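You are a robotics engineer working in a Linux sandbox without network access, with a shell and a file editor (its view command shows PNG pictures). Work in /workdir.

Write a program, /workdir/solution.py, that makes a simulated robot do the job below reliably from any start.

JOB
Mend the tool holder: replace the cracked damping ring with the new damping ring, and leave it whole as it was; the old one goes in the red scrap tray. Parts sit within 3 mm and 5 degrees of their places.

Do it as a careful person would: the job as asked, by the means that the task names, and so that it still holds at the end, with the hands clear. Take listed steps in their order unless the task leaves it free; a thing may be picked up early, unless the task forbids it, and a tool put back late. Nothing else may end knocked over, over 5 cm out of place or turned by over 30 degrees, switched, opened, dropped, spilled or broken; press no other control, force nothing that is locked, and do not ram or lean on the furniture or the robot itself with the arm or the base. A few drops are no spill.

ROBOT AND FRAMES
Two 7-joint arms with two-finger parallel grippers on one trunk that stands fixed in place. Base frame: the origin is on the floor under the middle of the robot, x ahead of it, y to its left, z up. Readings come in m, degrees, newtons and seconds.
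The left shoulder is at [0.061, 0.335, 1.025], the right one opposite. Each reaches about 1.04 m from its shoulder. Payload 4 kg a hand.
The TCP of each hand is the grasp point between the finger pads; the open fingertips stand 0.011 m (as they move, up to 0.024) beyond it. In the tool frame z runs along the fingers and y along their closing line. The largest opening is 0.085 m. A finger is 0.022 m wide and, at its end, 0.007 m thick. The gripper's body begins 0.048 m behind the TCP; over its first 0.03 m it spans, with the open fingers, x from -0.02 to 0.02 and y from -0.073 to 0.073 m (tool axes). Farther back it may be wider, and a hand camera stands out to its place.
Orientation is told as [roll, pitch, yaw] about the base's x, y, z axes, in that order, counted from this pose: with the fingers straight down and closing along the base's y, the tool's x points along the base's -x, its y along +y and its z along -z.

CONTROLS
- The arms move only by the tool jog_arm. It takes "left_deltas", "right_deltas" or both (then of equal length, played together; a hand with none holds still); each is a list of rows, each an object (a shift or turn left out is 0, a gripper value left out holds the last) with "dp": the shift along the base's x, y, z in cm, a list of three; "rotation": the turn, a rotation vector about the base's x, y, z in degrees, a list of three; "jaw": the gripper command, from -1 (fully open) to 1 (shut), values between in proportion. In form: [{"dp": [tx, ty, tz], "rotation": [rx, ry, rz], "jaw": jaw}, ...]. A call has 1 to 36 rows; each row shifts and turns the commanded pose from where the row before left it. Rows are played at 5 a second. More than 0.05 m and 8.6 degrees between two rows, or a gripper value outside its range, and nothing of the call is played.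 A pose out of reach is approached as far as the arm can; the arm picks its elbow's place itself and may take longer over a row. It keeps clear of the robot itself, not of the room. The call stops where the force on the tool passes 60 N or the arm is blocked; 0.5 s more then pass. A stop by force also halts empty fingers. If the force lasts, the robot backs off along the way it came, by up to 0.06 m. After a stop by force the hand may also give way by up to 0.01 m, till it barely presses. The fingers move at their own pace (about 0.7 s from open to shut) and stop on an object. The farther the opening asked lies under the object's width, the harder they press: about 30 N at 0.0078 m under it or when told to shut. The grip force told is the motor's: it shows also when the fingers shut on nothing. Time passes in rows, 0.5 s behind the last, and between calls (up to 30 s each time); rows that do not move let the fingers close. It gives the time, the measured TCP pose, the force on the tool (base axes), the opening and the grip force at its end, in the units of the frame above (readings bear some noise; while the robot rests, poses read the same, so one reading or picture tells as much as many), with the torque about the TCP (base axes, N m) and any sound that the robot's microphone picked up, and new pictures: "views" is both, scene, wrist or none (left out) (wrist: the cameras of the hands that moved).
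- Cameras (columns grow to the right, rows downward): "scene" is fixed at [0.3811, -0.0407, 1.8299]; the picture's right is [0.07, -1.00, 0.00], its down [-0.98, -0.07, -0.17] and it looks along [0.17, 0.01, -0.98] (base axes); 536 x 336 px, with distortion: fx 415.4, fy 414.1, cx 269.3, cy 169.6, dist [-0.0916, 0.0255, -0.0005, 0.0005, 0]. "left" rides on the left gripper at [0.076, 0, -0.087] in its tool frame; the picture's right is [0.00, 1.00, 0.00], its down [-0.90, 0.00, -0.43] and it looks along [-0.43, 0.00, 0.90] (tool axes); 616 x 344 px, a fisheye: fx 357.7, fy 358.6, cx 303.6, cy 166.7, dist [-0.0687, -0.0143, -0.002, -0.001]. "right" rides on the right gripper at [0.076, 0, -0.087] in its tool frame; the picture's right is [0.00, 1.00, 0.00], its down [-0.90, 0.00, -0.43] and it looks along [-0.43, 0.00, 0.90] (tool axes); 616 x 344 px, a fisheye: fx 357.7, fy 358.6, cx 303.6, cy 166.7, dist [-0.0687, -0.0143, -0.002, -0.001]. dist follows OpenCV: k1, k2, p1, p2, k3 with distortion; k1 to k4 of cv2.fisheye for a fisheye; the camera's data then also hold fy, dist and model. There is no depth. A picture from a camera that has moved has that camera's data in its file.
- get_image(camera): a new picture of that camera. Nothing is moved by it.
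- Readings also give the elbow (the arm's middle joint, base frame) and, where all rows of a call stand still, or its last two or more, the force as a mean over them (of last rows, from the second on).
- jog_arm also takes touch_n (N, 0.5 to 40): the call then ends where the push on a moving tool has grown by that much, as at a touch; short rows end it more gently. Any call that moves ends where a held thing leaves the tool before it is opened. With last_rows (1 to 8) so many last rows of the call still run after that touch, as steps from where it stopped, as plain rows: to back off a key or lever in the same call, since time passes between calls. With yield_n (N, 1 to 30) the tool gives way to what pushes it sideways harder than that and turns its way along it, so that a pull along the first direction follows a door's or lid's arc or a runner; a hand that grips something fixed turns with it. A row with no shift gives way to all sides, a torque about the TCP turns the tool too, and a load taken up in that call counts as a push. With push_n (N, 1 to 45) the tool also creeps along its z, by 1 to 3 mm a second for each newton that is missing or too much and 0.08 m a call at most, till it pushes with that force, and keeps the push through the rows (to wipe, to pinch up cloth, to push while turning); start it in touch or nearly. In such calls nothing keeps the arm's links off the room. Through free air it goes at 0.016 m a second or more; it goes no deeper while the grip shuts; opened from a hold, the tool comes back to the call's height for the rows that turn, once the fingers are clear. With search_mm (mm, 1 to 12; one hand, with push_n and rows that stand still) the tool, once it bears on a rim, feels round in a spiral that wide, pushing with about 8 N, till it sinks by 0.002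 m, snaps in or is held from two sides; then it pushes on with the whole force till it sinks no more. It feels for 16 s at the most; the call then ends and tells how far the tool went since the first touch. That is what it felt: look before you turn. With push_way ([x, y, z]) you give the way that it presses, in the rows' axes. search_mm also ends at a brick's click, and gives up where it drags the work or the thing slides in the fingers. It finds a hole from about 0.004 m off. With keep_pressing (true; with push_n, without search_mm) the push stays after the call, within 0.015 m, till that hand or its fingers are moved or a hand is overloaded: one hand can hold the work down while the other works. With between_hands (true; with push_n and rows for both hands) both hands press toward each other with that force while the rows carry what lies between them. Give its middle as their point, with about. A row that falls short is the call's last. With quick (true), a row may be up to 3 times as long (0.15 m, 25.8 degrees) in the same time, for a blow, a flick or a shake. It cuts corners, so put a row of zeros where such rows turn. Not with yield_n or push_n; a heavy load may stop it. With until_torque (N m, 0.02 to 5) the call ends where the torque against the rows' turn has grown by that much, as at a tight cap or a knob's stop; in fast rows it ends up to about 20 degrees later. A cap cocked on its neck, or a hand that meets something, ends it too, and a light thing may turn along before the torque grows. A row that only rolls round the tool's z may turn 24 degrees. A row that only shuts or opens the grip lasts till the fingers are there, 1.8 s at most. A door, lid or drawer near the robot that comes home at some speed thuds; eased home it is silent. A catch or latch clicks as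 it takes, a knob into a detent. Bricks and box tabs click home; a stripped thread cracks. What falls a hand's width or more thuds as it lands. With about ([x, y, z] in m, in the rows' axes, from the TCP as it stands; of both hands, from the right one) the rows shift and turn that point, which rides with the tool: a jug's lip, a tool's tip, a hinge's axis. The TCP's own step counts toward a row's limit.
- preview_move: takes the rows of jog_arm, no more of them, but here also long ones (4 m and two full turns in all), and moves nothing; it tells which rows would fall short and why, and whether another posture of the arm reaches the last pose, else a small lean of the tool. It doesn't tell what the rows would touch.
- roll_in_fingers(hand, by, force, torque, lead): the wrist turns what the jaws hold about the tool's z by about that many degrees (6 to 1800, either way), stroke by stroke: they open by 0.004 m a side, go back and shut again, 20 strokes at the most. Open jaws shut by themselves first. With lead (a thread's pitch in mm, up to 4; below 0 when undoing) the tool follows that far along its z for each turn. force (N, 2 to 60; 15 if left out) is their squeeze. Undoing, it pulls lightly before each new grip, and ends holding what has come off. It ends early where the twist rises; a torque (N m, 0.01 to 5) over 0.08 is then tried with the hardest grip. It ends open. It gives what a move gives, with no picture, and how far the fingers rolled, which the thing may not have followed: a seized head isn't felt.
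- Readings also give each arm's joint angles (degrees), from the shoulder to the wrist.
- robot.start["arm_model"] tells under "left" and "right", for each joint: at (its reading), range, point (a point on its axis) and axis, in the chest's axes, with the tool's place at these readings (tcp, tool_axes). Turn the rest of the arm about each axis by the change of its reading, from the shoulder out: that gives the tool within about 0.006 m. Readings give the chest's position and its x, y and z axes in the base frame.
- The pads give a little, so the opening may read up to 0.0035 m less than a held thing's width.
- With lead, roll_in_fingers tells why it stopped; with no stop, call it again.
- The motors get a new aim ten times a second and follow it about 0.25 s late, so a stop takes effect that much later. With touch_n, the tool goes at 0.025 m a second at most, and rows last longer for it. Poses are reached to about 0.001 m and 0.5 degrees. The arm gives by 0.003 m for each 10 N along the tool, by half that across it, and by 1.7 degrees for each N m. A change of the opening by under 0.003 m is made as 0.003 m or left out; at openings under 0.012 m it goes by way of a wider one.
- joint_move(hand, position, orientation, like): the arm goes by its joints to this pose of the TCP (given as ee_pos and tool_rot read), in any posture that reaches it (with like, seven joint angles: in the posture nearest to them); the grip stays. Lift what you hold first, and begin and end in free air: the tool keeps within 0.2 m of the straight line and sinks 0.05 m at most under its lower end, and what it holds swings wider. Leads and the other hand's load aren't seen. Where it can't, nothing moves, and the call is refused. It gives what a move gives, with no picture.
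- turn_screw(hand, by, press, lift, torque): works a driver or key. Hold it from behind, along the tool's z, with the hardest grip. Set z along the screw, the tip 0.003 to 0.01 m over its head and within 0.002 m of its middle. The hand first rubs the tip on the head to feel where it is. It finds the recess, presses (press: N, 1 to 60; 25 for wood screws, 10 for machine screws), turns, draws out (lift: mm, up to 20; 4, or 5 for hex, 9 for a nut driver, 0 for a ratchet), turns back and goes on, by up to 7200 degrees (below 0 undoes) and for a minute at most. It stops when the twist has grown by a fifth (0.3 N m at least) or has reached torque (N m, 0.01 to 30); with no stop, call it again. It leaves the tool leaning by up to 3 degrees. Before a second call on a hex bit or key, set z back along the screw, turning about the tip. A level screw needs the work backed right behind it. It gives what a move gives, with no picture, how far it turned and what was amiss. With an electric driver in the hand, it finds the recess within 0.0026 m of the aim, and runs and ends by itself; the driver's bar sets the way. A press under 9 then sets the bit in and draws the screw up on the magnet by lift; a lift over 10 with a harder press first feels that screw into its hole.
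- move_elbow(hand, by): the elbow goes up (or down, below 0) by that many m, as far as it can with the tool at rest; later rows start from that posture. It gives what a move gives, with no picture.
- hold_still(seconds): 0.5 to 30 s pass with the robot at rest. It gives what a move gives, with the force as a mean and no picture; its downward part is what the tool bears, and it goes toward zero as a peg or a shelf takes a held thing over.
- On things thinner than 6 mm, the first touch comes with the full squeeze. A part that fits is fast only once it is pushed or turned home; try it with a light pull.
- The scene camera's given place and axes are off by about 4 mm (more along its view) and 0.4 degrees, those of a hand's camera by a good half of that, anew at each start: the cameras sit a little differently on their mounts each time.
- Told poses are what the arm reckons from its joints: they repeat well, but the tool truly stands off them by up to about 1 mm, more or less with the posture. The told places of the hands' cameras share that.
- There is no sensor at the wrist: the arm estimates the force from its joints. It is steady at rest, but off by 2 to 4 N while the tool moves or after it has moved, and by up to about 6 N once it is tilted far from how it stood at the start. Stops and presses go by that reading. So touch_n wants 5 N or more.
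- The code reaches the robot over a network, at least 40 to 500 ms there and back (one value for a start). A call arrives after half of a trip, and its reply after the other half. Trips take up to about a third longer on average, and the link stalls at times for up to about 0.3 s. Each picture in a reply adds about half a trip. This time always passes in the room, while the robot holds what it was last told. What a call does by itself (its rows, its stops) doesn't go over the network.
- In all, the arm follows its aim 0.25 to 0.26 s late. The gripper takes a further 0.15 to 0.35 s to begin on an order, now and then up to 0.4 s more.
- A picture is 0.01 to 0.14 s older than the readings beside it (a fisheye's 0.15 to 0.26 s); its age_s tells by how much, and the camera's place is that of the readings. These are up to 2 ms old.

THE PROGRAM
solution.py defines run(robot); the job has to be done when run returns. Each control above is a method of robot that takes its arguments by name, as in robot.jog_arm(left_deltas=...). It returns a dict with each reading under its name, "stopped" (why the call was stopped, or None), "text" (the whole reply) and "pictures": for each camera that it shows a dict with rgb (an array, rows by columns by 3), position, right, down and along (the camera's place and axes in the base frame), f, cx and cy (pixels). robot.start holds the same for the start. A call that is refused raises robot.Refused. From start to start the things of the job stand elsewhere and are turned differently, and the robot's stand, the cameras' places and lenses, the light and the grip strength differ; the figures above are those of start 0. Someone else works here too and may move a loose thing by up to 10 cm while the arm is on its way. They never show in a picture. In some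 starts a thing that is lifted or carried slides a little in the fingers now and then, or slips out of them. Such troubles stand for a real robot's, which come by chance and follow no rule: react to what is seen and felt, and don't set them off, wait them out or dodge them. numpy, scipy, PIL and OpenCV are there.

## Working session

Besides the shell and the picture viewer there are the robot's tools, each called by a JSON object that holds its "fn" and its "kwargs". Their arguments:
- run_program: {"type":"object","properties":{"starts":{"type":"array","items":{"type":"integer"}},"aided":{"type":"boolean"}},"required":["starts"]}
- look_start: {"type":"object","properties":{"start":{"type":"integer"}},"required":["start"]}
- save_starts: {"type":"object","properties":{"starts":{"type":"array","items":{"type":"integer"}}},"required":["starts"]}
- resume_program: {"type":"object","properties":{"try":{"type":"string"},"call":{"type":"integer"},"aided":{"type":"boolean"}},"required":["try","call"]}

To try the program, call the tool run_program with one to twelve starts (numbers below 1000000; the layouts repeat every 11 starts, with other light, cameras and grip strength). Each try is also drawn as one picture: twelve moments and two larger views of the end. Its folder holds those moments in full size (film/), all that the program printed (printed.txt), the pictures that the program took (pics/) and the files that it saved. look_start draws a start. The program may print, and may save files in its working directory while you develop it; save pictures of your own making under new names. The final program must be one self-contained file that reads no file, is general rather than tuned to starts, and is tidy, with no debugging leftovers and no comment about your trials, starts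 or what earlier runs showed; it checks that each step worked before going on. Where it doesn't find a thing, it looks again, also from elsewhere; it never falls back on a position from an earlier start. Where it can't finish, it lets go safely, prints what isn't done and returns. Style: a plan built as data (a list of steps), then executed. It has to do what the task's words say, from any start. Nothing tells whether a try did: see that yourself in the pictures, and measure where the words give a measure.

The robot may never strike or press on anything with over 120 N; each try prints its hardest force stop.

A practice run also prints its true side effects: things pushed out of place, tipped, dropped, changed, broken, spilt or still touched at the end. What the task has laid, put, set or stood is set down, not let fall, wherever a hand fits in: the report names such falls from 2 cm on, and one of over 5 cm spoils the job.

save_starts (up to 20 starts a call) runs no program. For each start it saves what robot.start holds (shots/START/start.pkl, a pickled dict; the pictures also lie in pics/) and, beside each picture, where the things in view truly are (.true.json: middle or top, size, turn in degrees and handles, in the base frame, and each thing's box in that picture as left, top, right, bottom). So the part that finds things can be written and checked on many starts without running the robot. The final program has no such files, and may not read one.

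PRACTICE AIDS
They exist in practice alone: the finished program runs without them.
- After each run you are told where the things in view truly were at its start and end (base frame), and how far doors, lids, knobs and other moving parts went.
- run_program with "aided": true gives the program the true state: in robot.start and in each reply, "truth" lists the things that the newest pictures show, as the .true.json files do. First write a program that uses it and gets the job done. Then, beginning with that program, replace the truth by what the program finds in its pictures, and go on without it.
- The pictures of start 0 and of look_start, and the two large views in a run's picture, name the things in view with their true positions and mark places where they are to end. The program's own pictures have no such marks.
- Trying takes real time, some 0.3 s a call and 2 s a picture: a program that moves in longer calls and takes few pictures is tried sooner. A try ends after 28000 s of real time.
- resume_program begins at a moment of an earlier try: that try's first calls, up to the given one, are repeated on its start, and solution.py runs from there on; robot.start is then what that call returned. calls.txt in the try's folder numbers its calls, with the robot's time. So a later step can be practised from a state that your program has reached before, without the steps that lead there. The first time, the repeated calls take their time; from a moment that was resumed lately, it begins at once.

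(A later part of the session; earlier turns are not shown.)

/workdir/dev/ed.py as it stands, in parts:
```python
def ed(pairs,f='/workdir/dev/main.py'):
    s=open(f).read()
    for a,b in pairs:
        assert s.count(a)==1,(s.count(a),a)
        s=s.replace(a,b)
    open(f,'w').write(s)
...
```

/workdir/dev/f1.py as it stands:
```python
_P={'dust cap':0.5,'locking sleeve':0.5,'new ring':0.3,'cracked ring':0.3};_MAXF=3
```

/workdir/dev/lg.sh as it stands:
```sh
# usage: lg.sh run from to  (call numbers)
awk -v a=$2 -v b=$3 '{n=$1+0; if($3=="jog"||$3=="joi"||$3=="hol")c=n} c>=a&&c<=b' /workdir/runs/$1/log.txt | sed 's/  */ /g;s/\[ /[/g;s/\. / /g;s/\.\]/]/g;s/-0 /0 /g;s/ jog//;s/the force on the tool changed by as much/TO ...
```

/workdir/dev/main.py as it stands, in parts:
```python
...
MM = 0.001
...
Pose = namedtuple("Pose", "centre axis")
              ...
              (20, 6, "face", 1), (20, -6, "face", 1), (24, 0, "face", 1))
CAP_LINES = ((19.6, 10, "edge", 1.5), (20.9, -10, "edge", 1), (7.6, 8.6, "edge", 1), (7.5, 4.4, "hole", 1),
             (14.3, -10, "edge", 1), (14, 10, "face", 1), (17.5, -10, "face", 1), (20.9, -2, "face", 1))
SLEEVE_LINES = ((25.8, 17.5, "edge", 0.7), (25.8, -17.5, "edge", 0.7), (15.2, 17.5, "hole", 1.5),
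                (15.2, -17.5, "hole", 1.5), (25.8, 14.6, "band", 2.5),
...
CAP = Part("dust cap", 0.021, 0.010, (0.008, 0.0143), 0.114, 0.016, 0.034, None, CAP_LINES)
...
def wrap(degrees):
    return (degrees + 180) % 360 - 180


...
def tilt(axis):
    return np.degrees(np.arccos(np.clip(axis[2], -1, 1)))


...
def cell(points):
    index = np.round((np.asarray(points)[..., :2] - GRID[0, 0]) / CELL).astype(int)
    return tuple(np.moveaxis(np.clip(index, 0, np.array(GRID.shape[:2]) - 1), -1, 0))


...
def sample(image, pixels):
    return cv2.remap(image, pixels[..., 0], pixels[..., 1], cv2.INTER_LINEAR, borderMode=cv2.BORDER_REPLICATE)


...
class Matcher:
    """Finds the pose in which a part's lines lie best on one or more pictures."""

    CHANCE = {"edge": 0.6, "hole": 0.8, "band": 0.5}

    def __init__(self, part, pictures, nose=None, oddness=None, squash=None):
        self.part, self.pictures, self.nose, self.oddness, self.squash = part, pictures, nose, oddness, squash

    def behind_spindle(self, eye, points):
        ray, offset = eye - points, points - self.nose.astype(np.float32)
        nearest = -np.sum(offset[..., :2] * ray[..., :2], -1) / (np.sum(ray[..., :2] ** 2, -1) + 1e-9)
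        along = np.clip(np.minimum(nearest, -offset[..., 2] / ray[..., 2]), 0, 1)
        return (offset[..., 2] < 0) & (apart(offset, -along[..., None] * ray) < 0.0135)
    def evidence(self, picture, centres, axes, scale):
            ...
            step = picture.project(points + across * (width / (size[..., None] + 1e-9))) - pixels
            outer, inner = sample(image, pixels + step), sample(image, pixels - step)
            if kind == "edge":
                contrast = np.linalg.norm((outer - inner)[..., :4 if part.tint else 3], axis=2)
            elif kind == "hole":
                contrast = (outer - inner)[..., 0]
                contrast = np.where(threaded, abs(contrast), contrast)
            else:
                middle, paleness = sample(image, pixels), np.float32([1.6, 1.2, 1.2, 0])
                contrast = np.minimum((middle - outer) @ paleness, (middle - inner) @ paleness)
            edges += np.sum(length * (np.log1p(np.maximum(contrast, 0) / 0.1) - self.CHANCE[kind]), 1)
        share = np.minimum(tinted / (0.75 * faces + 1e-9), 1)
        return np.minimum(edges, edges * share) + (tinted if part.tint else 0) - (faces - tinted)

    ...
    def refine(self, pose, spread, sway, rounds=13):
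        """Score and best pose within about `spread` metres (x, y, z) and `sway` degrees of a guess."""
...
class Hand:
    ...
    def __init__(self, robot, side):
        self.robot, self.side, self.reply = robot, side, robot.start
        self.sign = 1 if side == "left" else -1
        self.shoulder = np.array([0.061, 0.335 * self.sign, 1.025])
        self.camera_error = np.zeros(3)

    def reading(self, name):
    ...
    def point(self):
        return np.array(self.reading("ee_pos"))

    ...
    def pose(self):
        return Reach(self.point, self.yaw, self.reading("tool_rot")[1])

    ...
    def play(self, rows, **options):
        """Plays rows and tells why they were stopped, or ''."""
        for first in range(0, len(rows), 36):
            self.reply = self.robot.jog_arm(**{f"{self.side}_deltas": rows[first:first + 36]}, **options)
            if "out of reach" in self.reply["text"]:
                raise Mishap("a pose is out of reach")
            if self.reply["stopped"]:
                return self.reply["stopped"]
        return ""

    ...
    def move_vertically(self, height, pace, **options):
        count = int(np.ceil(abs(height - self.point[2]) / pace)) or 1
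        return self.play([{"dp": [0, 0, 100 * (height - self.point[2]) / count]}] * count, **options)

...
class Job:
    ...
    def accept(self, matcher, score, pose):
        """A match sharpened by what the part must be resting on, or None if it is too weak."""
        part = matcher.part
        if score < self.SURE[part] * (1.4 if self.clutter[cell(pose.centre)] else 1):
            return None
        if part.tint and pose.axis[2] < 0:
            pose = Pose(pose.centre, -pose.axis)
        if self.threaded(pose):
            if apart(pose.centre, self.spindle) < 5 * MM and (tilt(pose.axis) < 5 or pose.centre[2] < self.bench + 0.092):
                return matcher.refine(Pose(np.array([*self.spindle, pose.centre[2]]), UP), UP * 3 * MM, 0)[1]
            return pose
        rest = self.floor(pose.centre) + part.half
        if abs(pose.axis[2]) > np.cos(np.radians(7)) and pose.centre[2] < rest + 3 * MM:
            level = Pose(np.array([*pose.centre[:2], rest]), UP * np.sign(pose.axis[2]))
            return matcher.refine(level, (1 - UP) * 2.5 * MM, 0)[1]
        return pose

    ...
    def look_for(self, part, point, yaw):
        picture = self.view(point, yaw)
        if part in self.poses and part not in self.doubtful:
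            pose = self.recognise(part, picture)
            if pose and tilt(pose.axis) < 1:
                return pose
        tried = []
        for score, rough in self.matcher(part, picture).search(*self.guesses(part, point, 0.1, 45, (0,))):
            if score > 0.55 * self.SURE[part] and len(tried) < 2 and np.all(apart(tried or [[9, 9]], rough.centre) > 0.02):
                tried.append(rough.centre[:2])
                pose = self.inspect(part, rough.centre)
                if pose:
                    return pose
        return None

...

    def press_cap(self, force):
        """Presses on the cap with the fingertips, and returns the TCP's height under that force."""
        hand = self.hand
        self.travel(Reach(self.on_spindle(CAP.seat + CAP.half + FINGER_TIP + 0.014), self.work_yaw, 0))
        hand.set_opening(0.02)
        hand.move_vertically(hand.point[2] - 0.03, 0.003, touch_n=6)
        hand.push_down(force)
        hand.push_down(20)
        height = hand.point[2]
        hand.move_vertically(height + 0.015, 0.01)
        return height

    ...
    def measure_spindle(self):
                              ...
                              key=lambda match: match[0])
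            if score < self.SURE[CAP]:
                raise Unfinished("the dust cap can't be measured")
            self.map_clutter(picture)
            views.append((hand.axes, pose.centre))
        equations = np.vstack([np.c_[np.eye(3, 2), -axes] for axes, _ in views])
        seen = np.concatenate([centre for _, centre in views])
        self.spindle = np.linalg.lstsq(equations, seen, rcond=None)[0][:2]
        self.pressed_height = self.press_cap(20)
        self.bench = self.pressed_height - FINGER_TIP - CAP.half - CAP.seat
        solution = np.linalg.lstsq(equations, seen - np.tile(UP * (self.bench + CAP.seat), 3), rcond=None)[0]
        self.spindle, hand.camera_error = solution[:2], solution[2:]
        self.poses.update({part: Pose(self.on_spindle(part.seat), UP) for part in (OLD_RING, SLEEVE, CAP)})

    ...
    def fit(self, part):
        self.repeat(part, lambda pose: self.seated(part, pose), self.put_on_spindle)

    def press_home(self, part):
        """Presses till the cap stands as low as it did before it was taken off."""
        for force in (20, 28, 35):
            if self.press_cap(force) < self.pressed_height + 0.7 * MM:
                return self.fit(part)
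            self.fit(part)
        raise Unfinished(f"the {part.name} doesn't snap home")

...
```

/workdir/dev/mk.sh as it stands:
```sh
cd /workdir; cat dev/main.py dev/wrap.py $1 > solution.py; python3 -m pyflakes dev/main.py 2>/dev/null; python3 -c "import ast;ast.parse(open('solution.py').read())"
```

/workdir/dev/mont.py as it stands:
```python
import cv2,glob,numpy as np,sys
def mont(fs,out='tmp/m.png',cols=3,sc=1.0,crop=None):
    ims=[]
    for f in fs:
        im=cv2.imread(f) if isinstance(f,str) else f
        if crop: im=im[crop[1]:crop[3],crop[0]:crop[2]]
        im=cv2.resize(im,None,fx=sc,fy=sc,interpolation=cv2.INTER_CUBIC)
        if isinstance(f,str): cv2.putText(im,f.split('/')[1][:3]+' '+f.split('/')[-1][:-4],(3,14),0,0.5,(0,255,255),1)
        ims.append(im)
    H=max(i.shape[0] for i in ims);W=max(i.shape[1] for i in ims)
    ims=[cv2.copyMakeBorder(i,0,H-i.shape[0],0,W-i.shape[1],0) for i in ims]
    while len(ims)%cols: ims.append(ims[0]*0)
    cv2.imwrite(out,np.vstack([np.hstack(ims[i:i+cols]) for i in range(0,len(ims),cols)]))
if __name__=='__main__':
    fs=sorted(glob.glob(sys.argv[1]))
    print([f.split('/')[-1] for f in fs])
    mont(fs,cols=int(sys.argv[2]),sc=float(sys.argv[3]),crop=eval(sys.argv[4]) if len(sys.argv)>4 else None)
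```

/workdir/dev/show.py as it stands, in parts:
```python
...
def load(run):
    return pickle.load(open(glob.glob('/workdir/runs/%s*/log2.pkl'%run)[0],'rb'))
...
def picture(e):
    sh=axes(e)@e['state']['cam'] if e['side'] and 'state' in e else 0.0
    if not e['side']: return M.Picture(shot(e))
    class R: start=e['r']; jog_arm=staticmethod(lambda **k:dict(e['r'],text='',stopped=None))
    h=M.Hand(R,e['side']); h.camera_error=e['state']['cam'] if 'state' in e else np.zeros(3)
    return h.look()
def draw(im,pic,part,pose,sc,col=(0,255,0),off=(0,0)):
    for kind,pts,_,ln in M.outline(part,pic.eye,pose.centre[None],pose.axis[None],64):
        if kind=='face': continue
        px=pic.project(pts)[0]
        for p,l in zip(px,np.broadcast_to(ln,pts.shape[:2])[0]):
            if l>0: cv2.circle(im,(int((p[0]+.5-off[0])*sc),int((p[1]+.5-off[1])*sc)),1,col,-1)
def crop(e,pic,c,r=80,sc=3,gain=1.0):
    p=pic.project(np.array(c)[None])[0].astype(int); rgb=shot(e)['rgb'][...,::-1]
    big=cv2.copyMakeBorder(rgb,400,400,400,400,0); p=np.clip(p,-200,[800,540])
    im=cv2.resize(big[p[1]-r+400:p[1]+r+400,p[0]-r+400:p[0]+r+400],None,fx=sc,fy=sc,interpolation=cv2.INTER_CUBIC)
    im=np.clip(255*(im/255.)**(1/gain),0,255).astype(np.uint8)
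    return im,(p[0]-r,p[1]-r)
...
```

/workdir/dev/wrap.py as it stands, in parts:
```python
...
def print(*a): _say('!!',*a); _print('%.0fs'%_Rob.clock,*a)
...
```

```bash
cd /workdir && for f in runs/02[0-5]_*/log.txt; do echo "$f: $(grep -E "push_n': (20|28|35)}|snap|click" $f | awk '{ for(i=1;i<=NF;i++) if ($i ~ /\]$/ && !z) {z=($i=="]")?$(i-1):$i}; s=""; if ($0 ~ /snap/) s="SNAP"; if ($0 ~ /click/) s="CLICK"; if ($0 ~ /touch_n/) s=s"t"; printf "%s%s ", z, s; z=""}') | $(grep 'T dust cap' $f | tail -1 | cut -c19-60)"; done
```

```text
runs/020_start1/log.txt: 997.9] 997.9] 998.SNAP 998.  |  [0.52, -0.01, 0.965] yaw -90.0 tilt 0
runs/021_start0/log.txt: 998. 998. 998.SNAP 998.  |  [0.62, -0.06, 0.965] yaw -90.0 tilt 0
runs/021_start10/log.txt: 997.7] 997.7]  |  [0.577, -0.063, 0.86] yaw -90.0 tilt 0
runs/021_start2/log.txt: 998.2] 998.2]  |  [0.474, -0.563, 0.86] yaw -135.0 tilt 0
runs/021_start3/log.txt: 998.4] 998.4] 998.4]SNAP 998.4]  |  [0.62, 0.139, 0.966] yaw -90.0 tilt 0
runs/021_start4/log.txt: 997.9] 997.9] 998.2]SNAP 998.2]  |  [0.57, -0.06, 0.966] yaw -90.0 tilt 1
runs/021_start5/log.txt: 998.1] 998.1] 998.1]SNAP 998.1]  |  [0.62, -0.06, 0.965] yaw -89.0 tilt 0
runs/021_start6/log.txt: 997.3] 997.4] 997.6]SNAP 997.6]  |  [0.669, 0.14, 0.966] yaw -92.0 tilt 1
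runs/021_start7/log.txt: 998.1] 998.1] 998.2]SNAP 998.2]  |  [0.62, 0.09, 0.965] yaw -93.0 tilt 0
runs/021_start8/log.txt: 998.1] 998.1] 998.SNAP 998.  |  [0.538, -0.481, 0.966] yaw -135.0 tilt 1
runs/021_start9/log.txt: 998.5] 998.5]  |  [0.701, 0.2, 0.86] yaw -90.0 tilt 0
runs/022_start10/log.txt: 997.7] 997.7] 997.8]SNAP 997.8]  |  [0.62, 0.04, 0.965] yaw -151.0 tilt 1
runs/022_start2/log.txt: 998.1] 998.1] 998.1]SNAP 998.1]  |  [0.431, -0.445, 0.964] yaw -131.0 tilt 0
runs/022_start4/log.txt: 997.9] 997.9] 998.SNAP 998.  |  [0.57, -0.06, 0.966] yaw -89.0 tilt 0
runs/022_start9/log.txt: 998.4] 998.4]  |  [0.688, 0.201, 0.86] yaw 31.0 tilt 1
runs/023_start4/log.txt: 997.9] 997.9]  |  [0.631, -0.173, 0.86] yaw -89.0 tilt 0
runs/023_start9/log.txt: 998.5] 998.5]  |  [0.692, 0.204, 0.86] yaw -95.0 tilt 0
runs/024_start10/log.txt: 997.9] 997.9] 997.5]SNAP 997.5]  |  [0.62, 0.04, 0.965] yaw -87.0 tilt 0
runs/024_start2/log.txt: 998. 998. 998.1]SNAP 998.2]  |  [0.431, -0.446, 0.966] yaw -135.0 tilt 0
runs/024_start4/log.txt: 998.1] 998.1] 998.1]SNAP 998.1]  |  [0.57, -0.06, 0.966] yaw -90.0 tilt 1
runs/024_start9/log.txt: 998.2] 998.2] 998.6]SNAP 998.6]  |  [0.62, 0.09, 0.965] yaw -92.0 tilt 0
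runs/025_start1/log.txt: 998.1] 998.1] 999.3]SNAPt 999.1] 998.9] 999.3] 999.3] 999. 999.1] SNAP  |  [0.52, -0.01, 0.965] yaw -87.0 tilt 0
runs/025_start2/log.txt: 998.1] 998.1]  | ap None
runs/025_start3/log.txt: 998.4] 998.4]  | ap None
runs/025_start6/log.txt: 997.4] 997.4] 997.4]SNAP 997.4]  |  [0.669, 0.14, 0.965] yaw -93.0 tilt 0
runs/025_start8/log.txt: 998.3] 998.3] 998.2]SNAP 998.2]  |  [0.537, -0.481, 0.966] yaw -133.0 tilt 0
runs/025_start9/log.txt: 998.2] 998.2] 998.4]SNAP 998.5]  |  [0.62, 0.09, 0.965] yaw -136.0 tilt 0
```

```bash
cd /workdir && cat dev/show.py; cat dev/evalrec.py; cat dev/viewres.py; sh dev/lg.sh 025_start3 52 66
```

```text
import sys,pickle,glob,numpy as np,cv2
sys.path.insert(0,'/workdir/dev')
import main as M
from mont import mont
PARTS={p.name:p for p in (M.CAP,M.SLEEVE,M.OLD_RING,M.NEW_RING)}
def load(run):
    return pickle.load(open(glob.glob('/workdir/runs/%s*/log2.pkl'%run)[0],'rb'))
def shot(e): return e['r']['pictures'][e['side'] or 'scene']
def axes(e): return M.tool_axes(*e['r'][e['side']+'_tool_rot'][::-1])
def picture(e):
    sh=axes(e)@e['state']['cam'] if e['side'] and 'state' in e else 0.0
    if not e['side']: return M.Picture(shot(e))
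    class R: start=e['r']; jog_arm=staticmethod(lambda **k:dict(e['r'],text='',stopped=None))
    h=M.Hand(R,e['side']); h.camera_error=e['state']['cam'] if 'state' in e else np.zeros(3)
    return h.look()
def draw(im,pic,part,pose,sc,col=(0,255,0),off=(0,0)):
    for kind,pts,_,ln in M.outline(part,pic.eye,pose.centre[None],pose.axis[None],64):
        if kind=='face': continue
        px=pic.project(pts)[0]
        for p,l in zip(px,np.broadcast_to(ln,pts.shape[:2])[0]):
            if l>0: cv2.circle(im,(int((p[0]+.5-off[0])*sc),int((p[1]+.5-off[1])*sc)),1,col,-1)
def crop(e,pic,c,r=80,sc=3,gain=1.0):
    p=pic.project(np.array(c)[None])[0].astype(int); rgb=shot(e)['rgb'][...,::-1]
    big=cv2.copyMakeBorder(rgb,400,400,400,400,0); p=np.clip(p,-200,[800,540])
    im=cv2.resize(big[p[1]-r+400:p[1]+r+400,p[0]-r+400:p[0]+r+400],None,fx=sc,fy=sc,interpolation=cv2.INTER_CUBIC)
    im=np.clip(255*(im/255.)**(1/gain),0,255).astype(np.uint8)
    return im,(p[0]-r,p[1]-r)
def tpose(t):
    return M.Pose(np.array(t['centre']),M.UP)
if __name__=='__main__':
    L=load(sys.argv[1]); ns=[int(a) for a in sys.argv[2].split(',')]
    ims=[shot(e)['rgb'][...,::-1].copy() for n in ns for e in L if e['n']==n]
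    for im,n in zip(ims,ns): cv2.putText(im,str(n),(3,14),0,0.5,(0,255,255),1)
    mont(ims,cols=int(sys.argv[3]) if len(sys.argv)>3 else 2,sc=float(sys.argv[4]) if len(sys.argv)>4 else 1)
import os; os.environ['OMP_NUM_THREADS']='1'; os.environ['OPENBLAS_NUM_THREADS']='1'
import sys,time; sys.path.insert(0,'/workdir/dev')
from show import *
from multiprocessing import Pool
cv2.setNumThreads(1)
class R: start=pickle.load(open('/workdir/shots/0/start.pkl','rb'))
def job(e,L):
    j=M.Job(R); st=e['state']; j.bench=st['bench']; j.spindle=st['spindle']; j.tray=M.Patch(*st['tray'])
    p=M.Picture(shot(L[0])); j.note_new_ring(p); j.map_clutter(p); j.poses={PARTS[k]:M.Pose(*v) for k,v in st['poses'].items()}
    return j
def work(a):
    run,step,names=a; L=load(run); out=[]
    es=[e for e in L if e['tag']=='rec']
    for i,e in enumerate(es):
        for name in names:
            if e['part']!=name and (i+len(name))%step: continue
            if e['around'] is None: continue
            part=PARTS[name]; j=job(e,L); pic=picture(e); t=e['T'].get(name)
            m=j.matcher(part,pic); t0=time.time()
            s,p=m.search(*j.guesses(part,e['around'],0.1,45,(0,)))[0]
            c=np.array(t['centre']) if t else np.zeros(3); err=np.linalg.norm(p.centre-c)
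            ts=m.refine(M.Pose(c,M.UP),0.002,1)[0] if t and t['tilt']<5 and e['part']==name else np.nan
            out.append(dict(run=run,n=e['n'],name=name,target=e['part']==name,s=s,err=err,tilt=M.tilt(p.axis),ttilt=t['tilt'] if t else -1,ts=ts,z=c[2],pose=tuple(p),clutter=bool(j.clutter[M.cell(p.centre)]),dt=time.time()-t0))
    return out
def report(res):
    for name in PARTS:
        r=[x for x in res if x['name']==name]
        if not r: continue
        good=lambda x: x['err']<0.007 and (abs(x['tilt']-x['ttilt'])<15 or PARTS[name].tint and abs(180-x['tilt']-x['ttilt'])<15)
        print('==',name,len(r),'time %.1f'%np.mean([x['dt'] for x in r]))
        for lab,f in (('mat',lambda x:x['z']<0.9),('spindle',lambda x:x['z']>=0.9)):
            v=np.sort([x['s'] for x in r if x['target'] and good(x) and f(x)]); print(' true',lab,len(v),np.round(v[:5],2),np.round(np.median(v),2) if len(v) else '')
        for x in [x for x in r if x['target'] and not good(x)][:12]: print('  MISS',x['run'],x['n'],'s %.2f true %.2f err %.0f tilt %.0f/%d z %.3f'%(x['s'],x['ts'],x['err']*1000,x['tilt'],x['ttilt'],x['z']))
        for x in sorted([x for x in r if not x['target'] and not good(x)],key=lambda x:-x['s'])[:6]: print('  false',x['run'],x['n'],'s %.2f err %.0f tilt %.0f/%d z %.3f'%(x['s'],x['err']*1000,x['tilt'],x['ttilt'],x['pose'][0][2]),'clutter'*x['clutter'])
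if __name__=='__main__':
    runs=[os.path.basename(d) for g in sys.argv[1].split(',') for d in sorted(glob.glob('/workdir/runs/'+g+'*'))]
    names=[n for n in PARTS if n[0] in sys.argv[3]]
    with Pool(2) as p: res=sum(p.map(work,[(r,int(sys.argv[2]),names) for r in runs],1),[])
    pickle.dump(res,open('/workdir/tmp/res.pkl','wb')); report(res)
import sys; sys.path.insert(0,'/workdir/dev')
from show import *
res=pickle.load(open('/workdir/tmp/res.pkl','rb')); ims=[]
for a in sys.argv[1:]:
    run,n,k=a.split(':'); x=[x for x in res if x['run']==run and x['n']==int(n) and x['name'][0]==k][0]
    e=[e for e in load(run) if e['n']==int(n)][0]; pic=picture(e); p=M.Pose(*x['pose'])
    im,off=crop(e,pic,p.centre,75,2.4,1.3); draw(im,pic,PARTS[x['name']],p,2.4,off=off); cv2.putText(im,a+' %.2f'%x['s'],(3,14),0,0.5,(0,255,255),1); ims.append(im)
mont(ims,cols=4)
 53 131.3 [677 294.2 888 ] [0 45 159] F [2 -1 -3] w 37.1 gf 9.9 the held thing left the tool 
 54 132.9 [677 294.2 888 ] [0 45 159] F [2 -1 -3] w 37.1 gf 10.0 
 55 135.5 [676.9 294.9 1012.6] [0 45 159] F [1 1 -4] w 37.1 gf 9.5 
 T dust cap [0.693, 0.289, 0.985] yaw 54.0 tilt 180
 56 136.7 [676.9 294.5 1012.4] [0 45 159] F [1 1 -4] w 37.1 gf 10.5 V 
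 HELD dust cap [0.27, -0.58] [0.1 0.1 20.6] lean -135 [690.5 289.2 997.8] tilt 180 dir -21 ERR [-2.5 1.2 12.8] ttilt 180
 PREVIEW left hand would fall short: row 7, 8, 9, 10, 11 (row 7: joint 6 at its end (1 is at the shoulder); short by 0.
 57 139.8 [636.8 297 1012.3] [0 45 159] F [2 0 -3] w 37.1 gf 9.9 
 T dust cap [0.654, 0.291, 0.985] yaw 54.0 tilt 180
 58 145.6 [662.8 256.1 1015.5] [0 -45 -100] F [4 2 -3] w 37.1 gf 10.8 
 T dust cap [0.658, 0.229, 0.997] yaw 169.0 tilt 90
 59 147.2 [702.6 251.9 1012.9] [0 -45 -100] F [4 2 -2] w 37.1 gf 10.1 
 T dust cap [0.698, 0.225, 0.995] yaw 169.0 tilt 90
 60 148.4 [702.6 252 1012.9] [0 -45 -100] F [4 2 -2] w 37.1 gf 9.9 V 
 HELD dust cap [1.52, 1.69] [-6.8 0 30.3] lean -132 [697.8 226.1 996.5] tilt 86 dir -105 ERR [-0.2 1.1 1.5] ttilt 90
 61 150.2 [703 252.7 1026.2] [0 -45 -100] F [2 1 -3] w 37.1 gf 10.1 
 T dust cap [0.698, 0.225, 1.008] yaw 169.0 tilt 90
 62 152.3 [693.6 251 1027.2] [0 -42 -81] F [1 1 -3] w 37.1 gf 10.0 
 T dust cap [0.698, 0.225, 1.008] yaw -171.0 tilt 93
 63 154.5 [693.6 250.8 908.1] [0 -42 -80] F [2 1 -3] w 37.1 gf 9.9 
 T dust cap [0.698, 0.225, 0.888] yaw -172.0 tilt 93
 64 156.3 [693.8 250.9 890.2] [0 -42 -80] F [3 2 0] w 37.1 gf 10.6 {t6} 
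 T dust cap [0.698, 0.225, 0.87] yaw -172.0 tilt 93
 65 157.9 [693.9 250.3 888.8] [0 -42 -80] F [1 3 -0] w 58.5 gf 0.0 
 T dust cap [0.698, 0.226, 0.87] yaw -171.0 tilt 90
 66 160.3 [693.9 250.6 1003.1] [0 -41 -80] F [1 1 -2] w 58.5 gf 0.1 
```

```bash
cd /workdir && cat > tmp/v1.py <<'E'
import sys; sys.path.insert(0,'/workdir/dev')
from show import *
ims=[]
for run,c,d in (('025_start3',[.698,.226,.8705],-81),('025_start2',[.313,-.535,.8705],163)):
    L=load(run); k=0
    for e in L:
        t=e['T'].get('dust cap')
        if e['side'] and t and t['tilt']==90 and t['centre'][2]<0.875 and k<4:
            e.setdefault('state',[x for x in L if 'state' in x][-1]['state'])
            pic=picture(e); p=M.Pose(np.array(c),np.array([np.cos(np.radians(d)),np.sin(np.radians(d)),0]))
            m=M.Matcher(M.CAP,[pic]); s,p=m.refine(p,0.002,2)
            im,off=crop(e,pic,p.centre,50,3.2,1.3); ims.append(im.copy()); draw(im,pic,M.CAP,p,3.2,off=off); cv2.putText(im,'%d %.2f'%(e['n'],s),(3,14),0,0.5,(0,255,255),1); ims.append(im); k+=1
mont(ims,cols=4)
E
python3 tmp/v1.py
```

```text
(no output)
```

View /workdir/tmp/m.png

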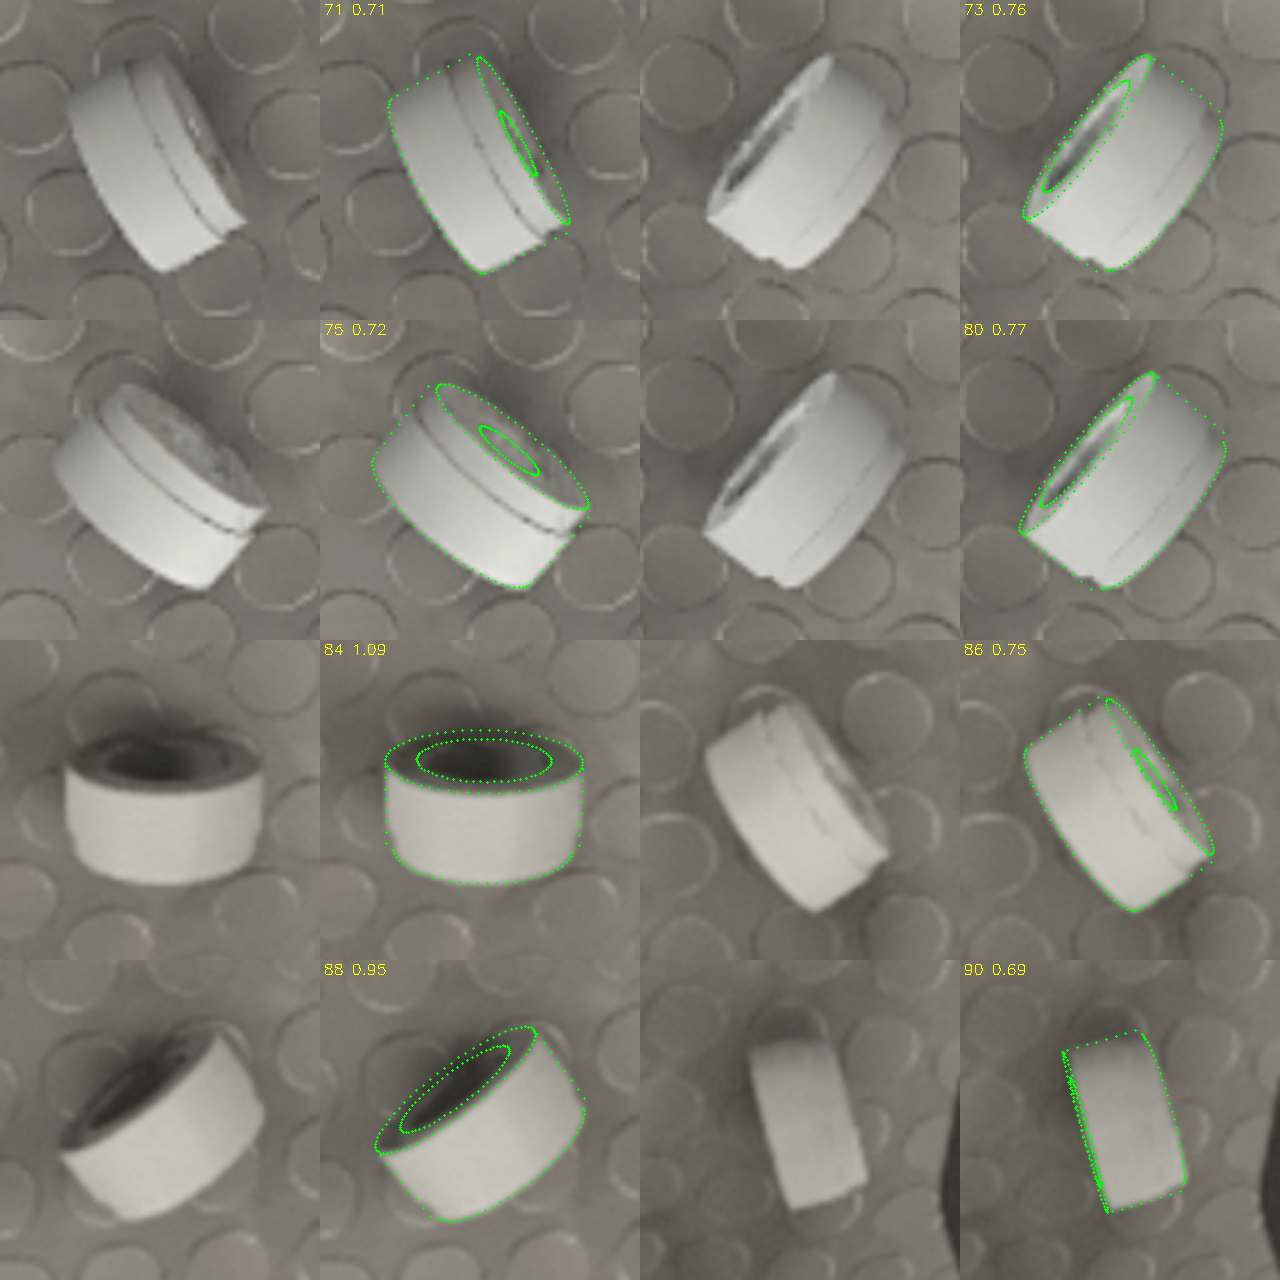

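```bash
cd /workdir && cat > tmp/v2.py <<'E'
import sys; sys.path.insert(0,'/workdir/dev')
from show import *
def test(part):
  out=[]
  for run,c,d in (('025_start3',[.698,.226,.8705],-81),('025_start2',[.313,-.535,.8705],163)):
    L=load(run); k=0
    for e in L:
        t=e['T'].get('dust cap')
        if e['side'] and t and t['tilt']==90 and t['centre'][2]<0.875 and np.hypot(*(np.array(e['r'][e['side']+'_ee_pos'][:2])-c[:2]))<0.05:
            e.setdefault('state',[x for x in L if 'state' in x][-1]['state'])
            pic=picture(e); a=np.array([np.cos(np.radians(d)),np.sin(np.radians(d)),0])
            m=M.Matcher(part,[pic]); r=[m.refine(M.Pose(np.array(c),a*s),0.002,2)[0] for s in (1,-1)]
            out.append('%.2f/%.2f'%tuple(r))
  print(' '.join(out))
test(M.CAP)
E
python3 tmp/v2.py
```

```text
0.71/0.70 0.76/0.72 0.72/0.67 0.77/0.71 0.77/0.73 0.73/0.65 0.78/0.76 0.73/0.66 1.09/1.08 0.75/0.78 0.95/1.02 0.71/0.79 0.71/0.77 0.92/1.00 0.73/0.79 0.95/1.05
```

```bash
cd /workdir && cat dev/ed.py && python3 - <<'E'
import sys; sys.path.insert(0,'dev')
from ed import *
ed([('''            else:
                middle, paleness = sample(image, pixels), np.float32([1.6, 1.2, 1.2, 0])
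''','''            else:
                middle, paleness = sample(image, pixels), self.PALENESS[kind]
'''),
('''    CHANCE = {"edge": 0.6, "hole": 0.8, "band": 0.5}
''','''    CHANCE = {"edge": 0.6, "hole": 0.8, "band": 0.5, "groove": 0.1}
    PALENESS = {"band": np.float32([1.6, 1.2, 1.2, 0]), "groove": np.float32([-4, 0, 0, 0])}
''')],'dev/main.py')
E
cat >> tmp/v2.py <<'E'
for r,z,w in ((20.2,4,1),(20.2,4.5,1),(20.2,3.5,1),(20.2,3,1),(20.2,5,1),(20.2,4,2)):
    print(r,z,w); test(M.CAP._replace(lines=M.CAP_LINES+((r,z,'groove',w),)))
E
python3 tmp/v2.py
```

```text
def ed(pairs,f='/workdir/dev/main.py'):
    s=open(f).read()
    for a,b in pairs:
        assert s.count(a)==1,(s.count(a),a)
        s=s.replace(a,b)
    open(f,'w').write(s)
def between(a,b,new,f='/workdir/dev/main.py'):
    s=open(f).read(); assert s.count(a)==1,(s.count(a),a); i=s.index(a); j=s.index(b,i)
    open(f,'w').write(s[:i]+new+s[j:])
0.71/0.70 0.76/0.72 0.72/0.67 0.77/0.71 0.77/0.73 0.73/0.65 0.78/0.76 0.73/0.66 1.09/1.08 0.75/0.78 0.95/1.02 0.71/0.79 0.71/0.77 0.92/1.00 0.73/0.79 0.95/1.05
20.2 4 1
0.80/0.67 0.74/0.69 0.90/0.64 0.74/0.68 0.75/0.70 0.89/0.62 0.75/0.73 0.94/0.62 1.06/1.04 0.74/0.75 0.91/0.98 0.70/0.76 0.73/0.74 0.89/0.97 0.76/0.76 0.92/1.02
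20.2 4.5 1
0.85/0.67 0.77/0.69 0.89/0.64 0.79/0.68 0.77/0.70 0.89/0.62 0.77/0.73 0.96/0.62 1.05/1.04 0.76/0.75 0.91/0.99 0.72/0.76 0.74/0.74 0.89/0.97 0.78/0.76 0.92/1.02
20.2 3.5 1
0.68/0.67 0.73/0.69 0.77/0.64 0.74/0.68 0.74/0.70 0.76/0.62 0.75/0.73 0.79/0.62 1.05/1.04 0.72/0.75 0.91/0.98 0.67/0.76 0.68/0.74 0.89/0.97 0.71/0.76 0.92/1.02
20.2 3 1
0.68/0.67 0.73/0.69 0.69/0.64 0.74/0.68 0.74/0.70 0.69/0.62 0.75/0.73 0.70/0.62 1.06/1.05 0.72/0.75 0.91/0.98 0.68/0.76 0.68/0.74 0.89/0.97 0.70/0.76 0.92/1.02
20.2 5 1
0.76/0.67 0.74/0.69 0.78/0.64 0.75/0.68 0.75/0.70 0.76/0.62 0.75/0.73 0.85/0.62 1.06/1.04 0.74/0.75 0.91/0.99 0.70/0.76 0.69/0.74 0.89/0.97 0.73/0.76 0.92/1.02
20.2 4 2
0.94/0.64 0.73/0.66 1.12/0.61 0.74/0.65 0.74/0.67 1.12/0.59 0.74/0.70 1.18/0.59 1.02/1.01 0.76/0.72 0.88/0.95 0.71/0.73 0.76/0.71 0.86/0.94 0.81/0.73 0.89/0.99
```

```bash
cd /workdir && sed -i '/^for r,z,w/,$d' tmp/v2.py && cat >> tmp/v2.py <<'E'
F=((14, 10, "face", 1), (17.5, -10, "face", 1), (20.9, -2, "face", 1))
for a,b,k,w,g in ((1.5,1.5,'edge',1,1.5),(1.5,1.5,'hole',1.5,1.5),(1.3,1.3,'hole',1.5,2),(1.3,1.3,'edge',1.5,2)):
    print(a,b,k,w,g); test(M.CAP._replace(lines=((19.6, 10, "edge", a), (20.9, -10, "edge", b), (7.6, 8.6, "edge", 1), (7.5, 4.4, "hole", 1),(14.3, -10, k, w),(20.2,4.4,'groove',g))+F))
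E
python3 tmp/v2.py
```

```text
0.71/0.70 0.76/0.72 0.72/0.67 0.77/0.71 0.77/0.73 0.73/0.65 0.78/0.76 0.73/0.66 1.09/1.08 0.75/0.78 0.95/1.02 0.71/0.79 0.71/0.77 0.92/1.00 0.73/0.79 0.95/1.05
1.5 1.5 edge 1 1.5
1.07/0.73 0.87/0.78 1.15/0.71 0.89/0.77 0.88/0.79 1.16/0.69 0.88/0.82 1.23/0.70 1.25/1.16 0.93/0.79 1.08/1.09 0.90/0.80 0.93/0.77 1.05/1.07 0.98/0.80 1.10/1.12
1.5 1.5 hole 1.5 1.5
1.07/0.63 0.69/0.78 1.15/0.66 0.71/0.77 0.70/0.79 1.16/0.66 0.72/0.82 1.23/0.63 1.02/1.16 0.93/0.71 1.01/1.09 0.90/0.65 0.93/0.63 0.97/1.07 0.98/0.66 0.99/1.12
1.3 1.3 hole 1.5 2
1.06/0.53 0.61/0.68 1.16/0.56 0.63/0.67 0.62/0.69 1.17/0.57 0.62/0.71 1.25/0.54 0.86/1.00 0.85/0.62 0.88/0.95 0.82/0.56 0.86/0.54 0.81/0.94 0.91/0.58 0.87/0.98
1.3 1.3 edge 1.5 2
1.06/0.65 0.85/0.68 1.16/0.60 0.88/0.67 0.87/0.69 1.17/0.58 0.85/0.71 1.25/0.59 1.17/1.00 0.85/0.71 1.01/0.95 0.82/0.72 0.86/0.69 0.98/0.94 0.91/0.72 1.01/0.98
```

```bash
cd /workdir && python3 - <<'E'
import sys,pickle; sys.path.insert(0,'dev')
from ed import *
L=pickle.load(open('runs/025_start1/log2.pkl','rb')); print([ (k,v) for k,v in L[-1]['r'].items() if k not in('pictures','truth')][-8:])
ed([('''CAP_LINES = ((19.6, 10, "edge", 1.5), (20.9, -10, "edge", 1), (7.6, 8.6, "edge", 1), (7.5, 4.4, "hole", 1),
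             (14.3, -10, "edge", 1), (14, 10, "face", 1), (17.5, -10, "face", 1), (20.9, -2, "face", 1))
''','''CAP_LINES = ((19.6, 10, "edge", 1.3), (20.9, -10, "edge", 1.3), (7.6, 8.6, "edge", 1), (7.5, 4.4, "hole", 1),
             (14.3, -10, "edge", 1.5), (20.2, 4.4, "groove", 2),
             (14, 10, "face", 1), (17.5, -10, "face", 1), (20.9, -2, "face", 1))
'''),
('''        if score < self.SURE[part] * (1.4 if self.clutter[cell(pose.centre)] else 1):
''','''        if score < self.SURE[part] * (0.65 + 0.35 * abs(pose.axis[2])) * (1.4 if self.clutter[cell(pose.centre)] else 1):
'''),
('''            if pose and tilt(pose.axis) < 1:
                return pose
''','''            if pose and abs(wrap(4 * tilt(pose.axis))) < 6:       # square to the bench, as it was left
                return pose
'''),
('''            if "out of reach" in self.reply["text"]:
''','''            self.last_sound = self.reply.get("heard") or self.last_sound
            if "out of reach" in self.reply["text"]:
'''),
('''        self.camera_error = np.zeros(3)
''','''        self.camera_error, self.last_sound = np.zeros(3), ""
'''),
('''    def press_cap(self, force):
        """Presses on the cap with the fingertips, and returns the TCP's height under that force."""
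''','''    def press_cap(self, force, lowest):
        """Presses on the cap with the fingertips, from a touch or from `lowest`; returns the TCP's height under 20 N."""
'''),
('''        hand.move_vertically(hand.point[2] - 0.03, 0.003, touch_n=6)
''','''        hand.move_vertically(lowest, 0.002, touch_n=6)
'''),
('''self.pressed_height = self.press_cap(20)''','''self.pressed_height = self.press_cap(20, self.bench + CAP.seat + 0.015)'''),
('''        """Presses till the cap stands as low as it did before it was taken off."""
        for force in (20, 28, 35):
            if self.press_cap(force) < self.pressed_height + 0.7 * MM:
                return self.fit(part)
            self.fit(part)
''','''        """Presses till the cap has snapped in, or stands as low as it did before it was taken off."""
        for force in (20, 28, 35):
            gap = self.press_cap(force, self.pressed_height + 4 * MM) - self.pressed_height
            self.fit(part)
            if gap < (1.5 if "snap" in self.hand.last_sound else 0.6) * MM:
                return
'''),
],'dev/main.py')
E
grep -h "snap" runs/025_start1/log.txt | head -2; time python3 dev/evalrec.py 024,025_start[1689] 3 d
```

```text
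[('right_torque', [0.16, 0.25, 0.02]), ('right_gripper_width', 0.0751), ('right_gripper_force', 0.1), ('right_joint angles', [26.4, 37.5, -17.3, 61.8, 10.8, 81.9, -6.4]), ('right_elbow', [0.2911, -0.222, 1.3598]), ("right joints allow a turn about the tool's z of", [190.0, -200.0]), ('chest position', [0.0001, 0.0, 1.0249]), ('chest axes', [[1.0, 0.0, 0.0], [0.0, 1.0, 0.0], [0.0, 0.0, 1.0]])]
193 383.1 jog [520.1 -10.  999.3] [   0.   -0. -144.] F [-0. -0.  1.] w 19.7 gf 0.2 {'touch_n': 6} the force on the tool changed by as much snap 
!! Stopped: the dust cap doesn't snap home. Not done: press the dust cap home; see that the cracked ring is still in the tray.
== dust cap 80 time 4.4
 true mat 24 [1.88 1.9  1.9  1.91 2.03] 2.27
 true spindle 26 [1.48 1.51 1.62 1.71 1.77] 2.05
  false 025_start1 145 s 1.19 err 170 tilt 89/0 z 0.872 clutter
  false 024_start10 112 s 0.96 err 241 tilt 6/0 z 0.863 
  false 025_start6 129 s 0.71 err 108 tilt 0/0 z 0.860 
  false 024_start10 61 s 0.71 err 180 tilt 167/0 z 0.986 
  false 025_start8 79 s 0.69 err 187 tilt 1/0 z 0.861 
  false 025_start8 124 s 0.68 err 188 tilt 1/0 z 0.861 
real	3m20.001s
user	6m23.239s
sys	0m3.302s
```

```bash
cd /workdir && python3 dev/viewres.py 025_start1:145:d 024_start10:112:d 025_start6:129:d 024_start10:61:d
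```

```text
(no output)
```

View /workdir/tmp/m.png

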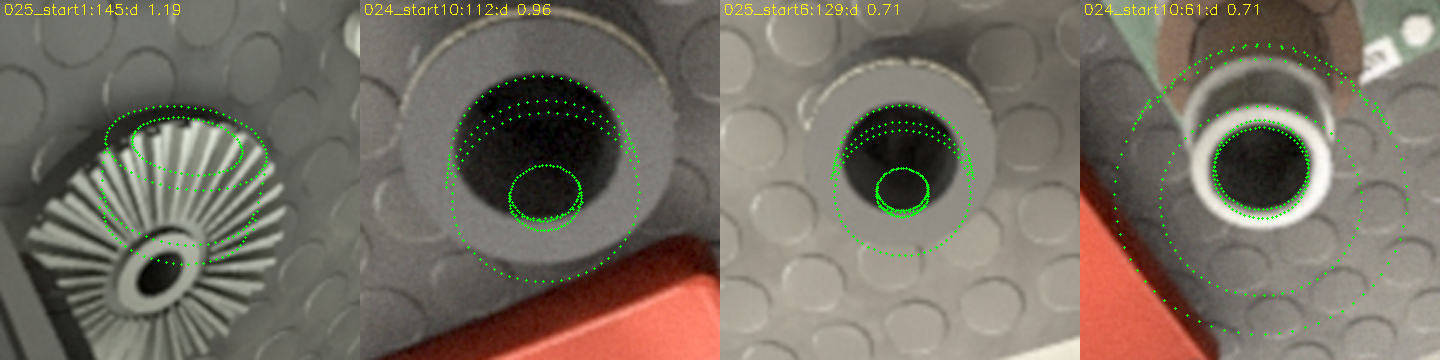

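```bash
cd /workdir && python3 - <<'E'
import sys; sys.path.insert(0,'dev')
from ed import *
ed([('''        if score < self.SURE[part] * (0.65 + 0.35 * abs(pose.axis[2])) * (1.4 if self.clutter[cell(pose.centre)] else 1):
''','''        on_end = abs(pose.axis[2])          # a part on its side shows fewer lines
        if score < self.SURE[part] * (1.4 if self.clutter[cell(pose.centre)] else 0.65 + 0.35 * on_end):
'''),
('''        if abs(pose.axis[2]) > np.cos(np.radians(7)) and''','''        if on_end > np.cos(np.radians(7)) and''')],'dev/main.py')
E
sh dev/mk.sh dev/f1.py
cat > dev/res.sh <<'E'
# one line per run
for r in "$@"; do for f in /workdir/runs/$r*/; do echo "$f $(grep -c FAULT $f/log.txt) faults; $(tail -1 $f/printed.txt | cut -c1-90)"; done; done
E
```

```text
(no output)
```

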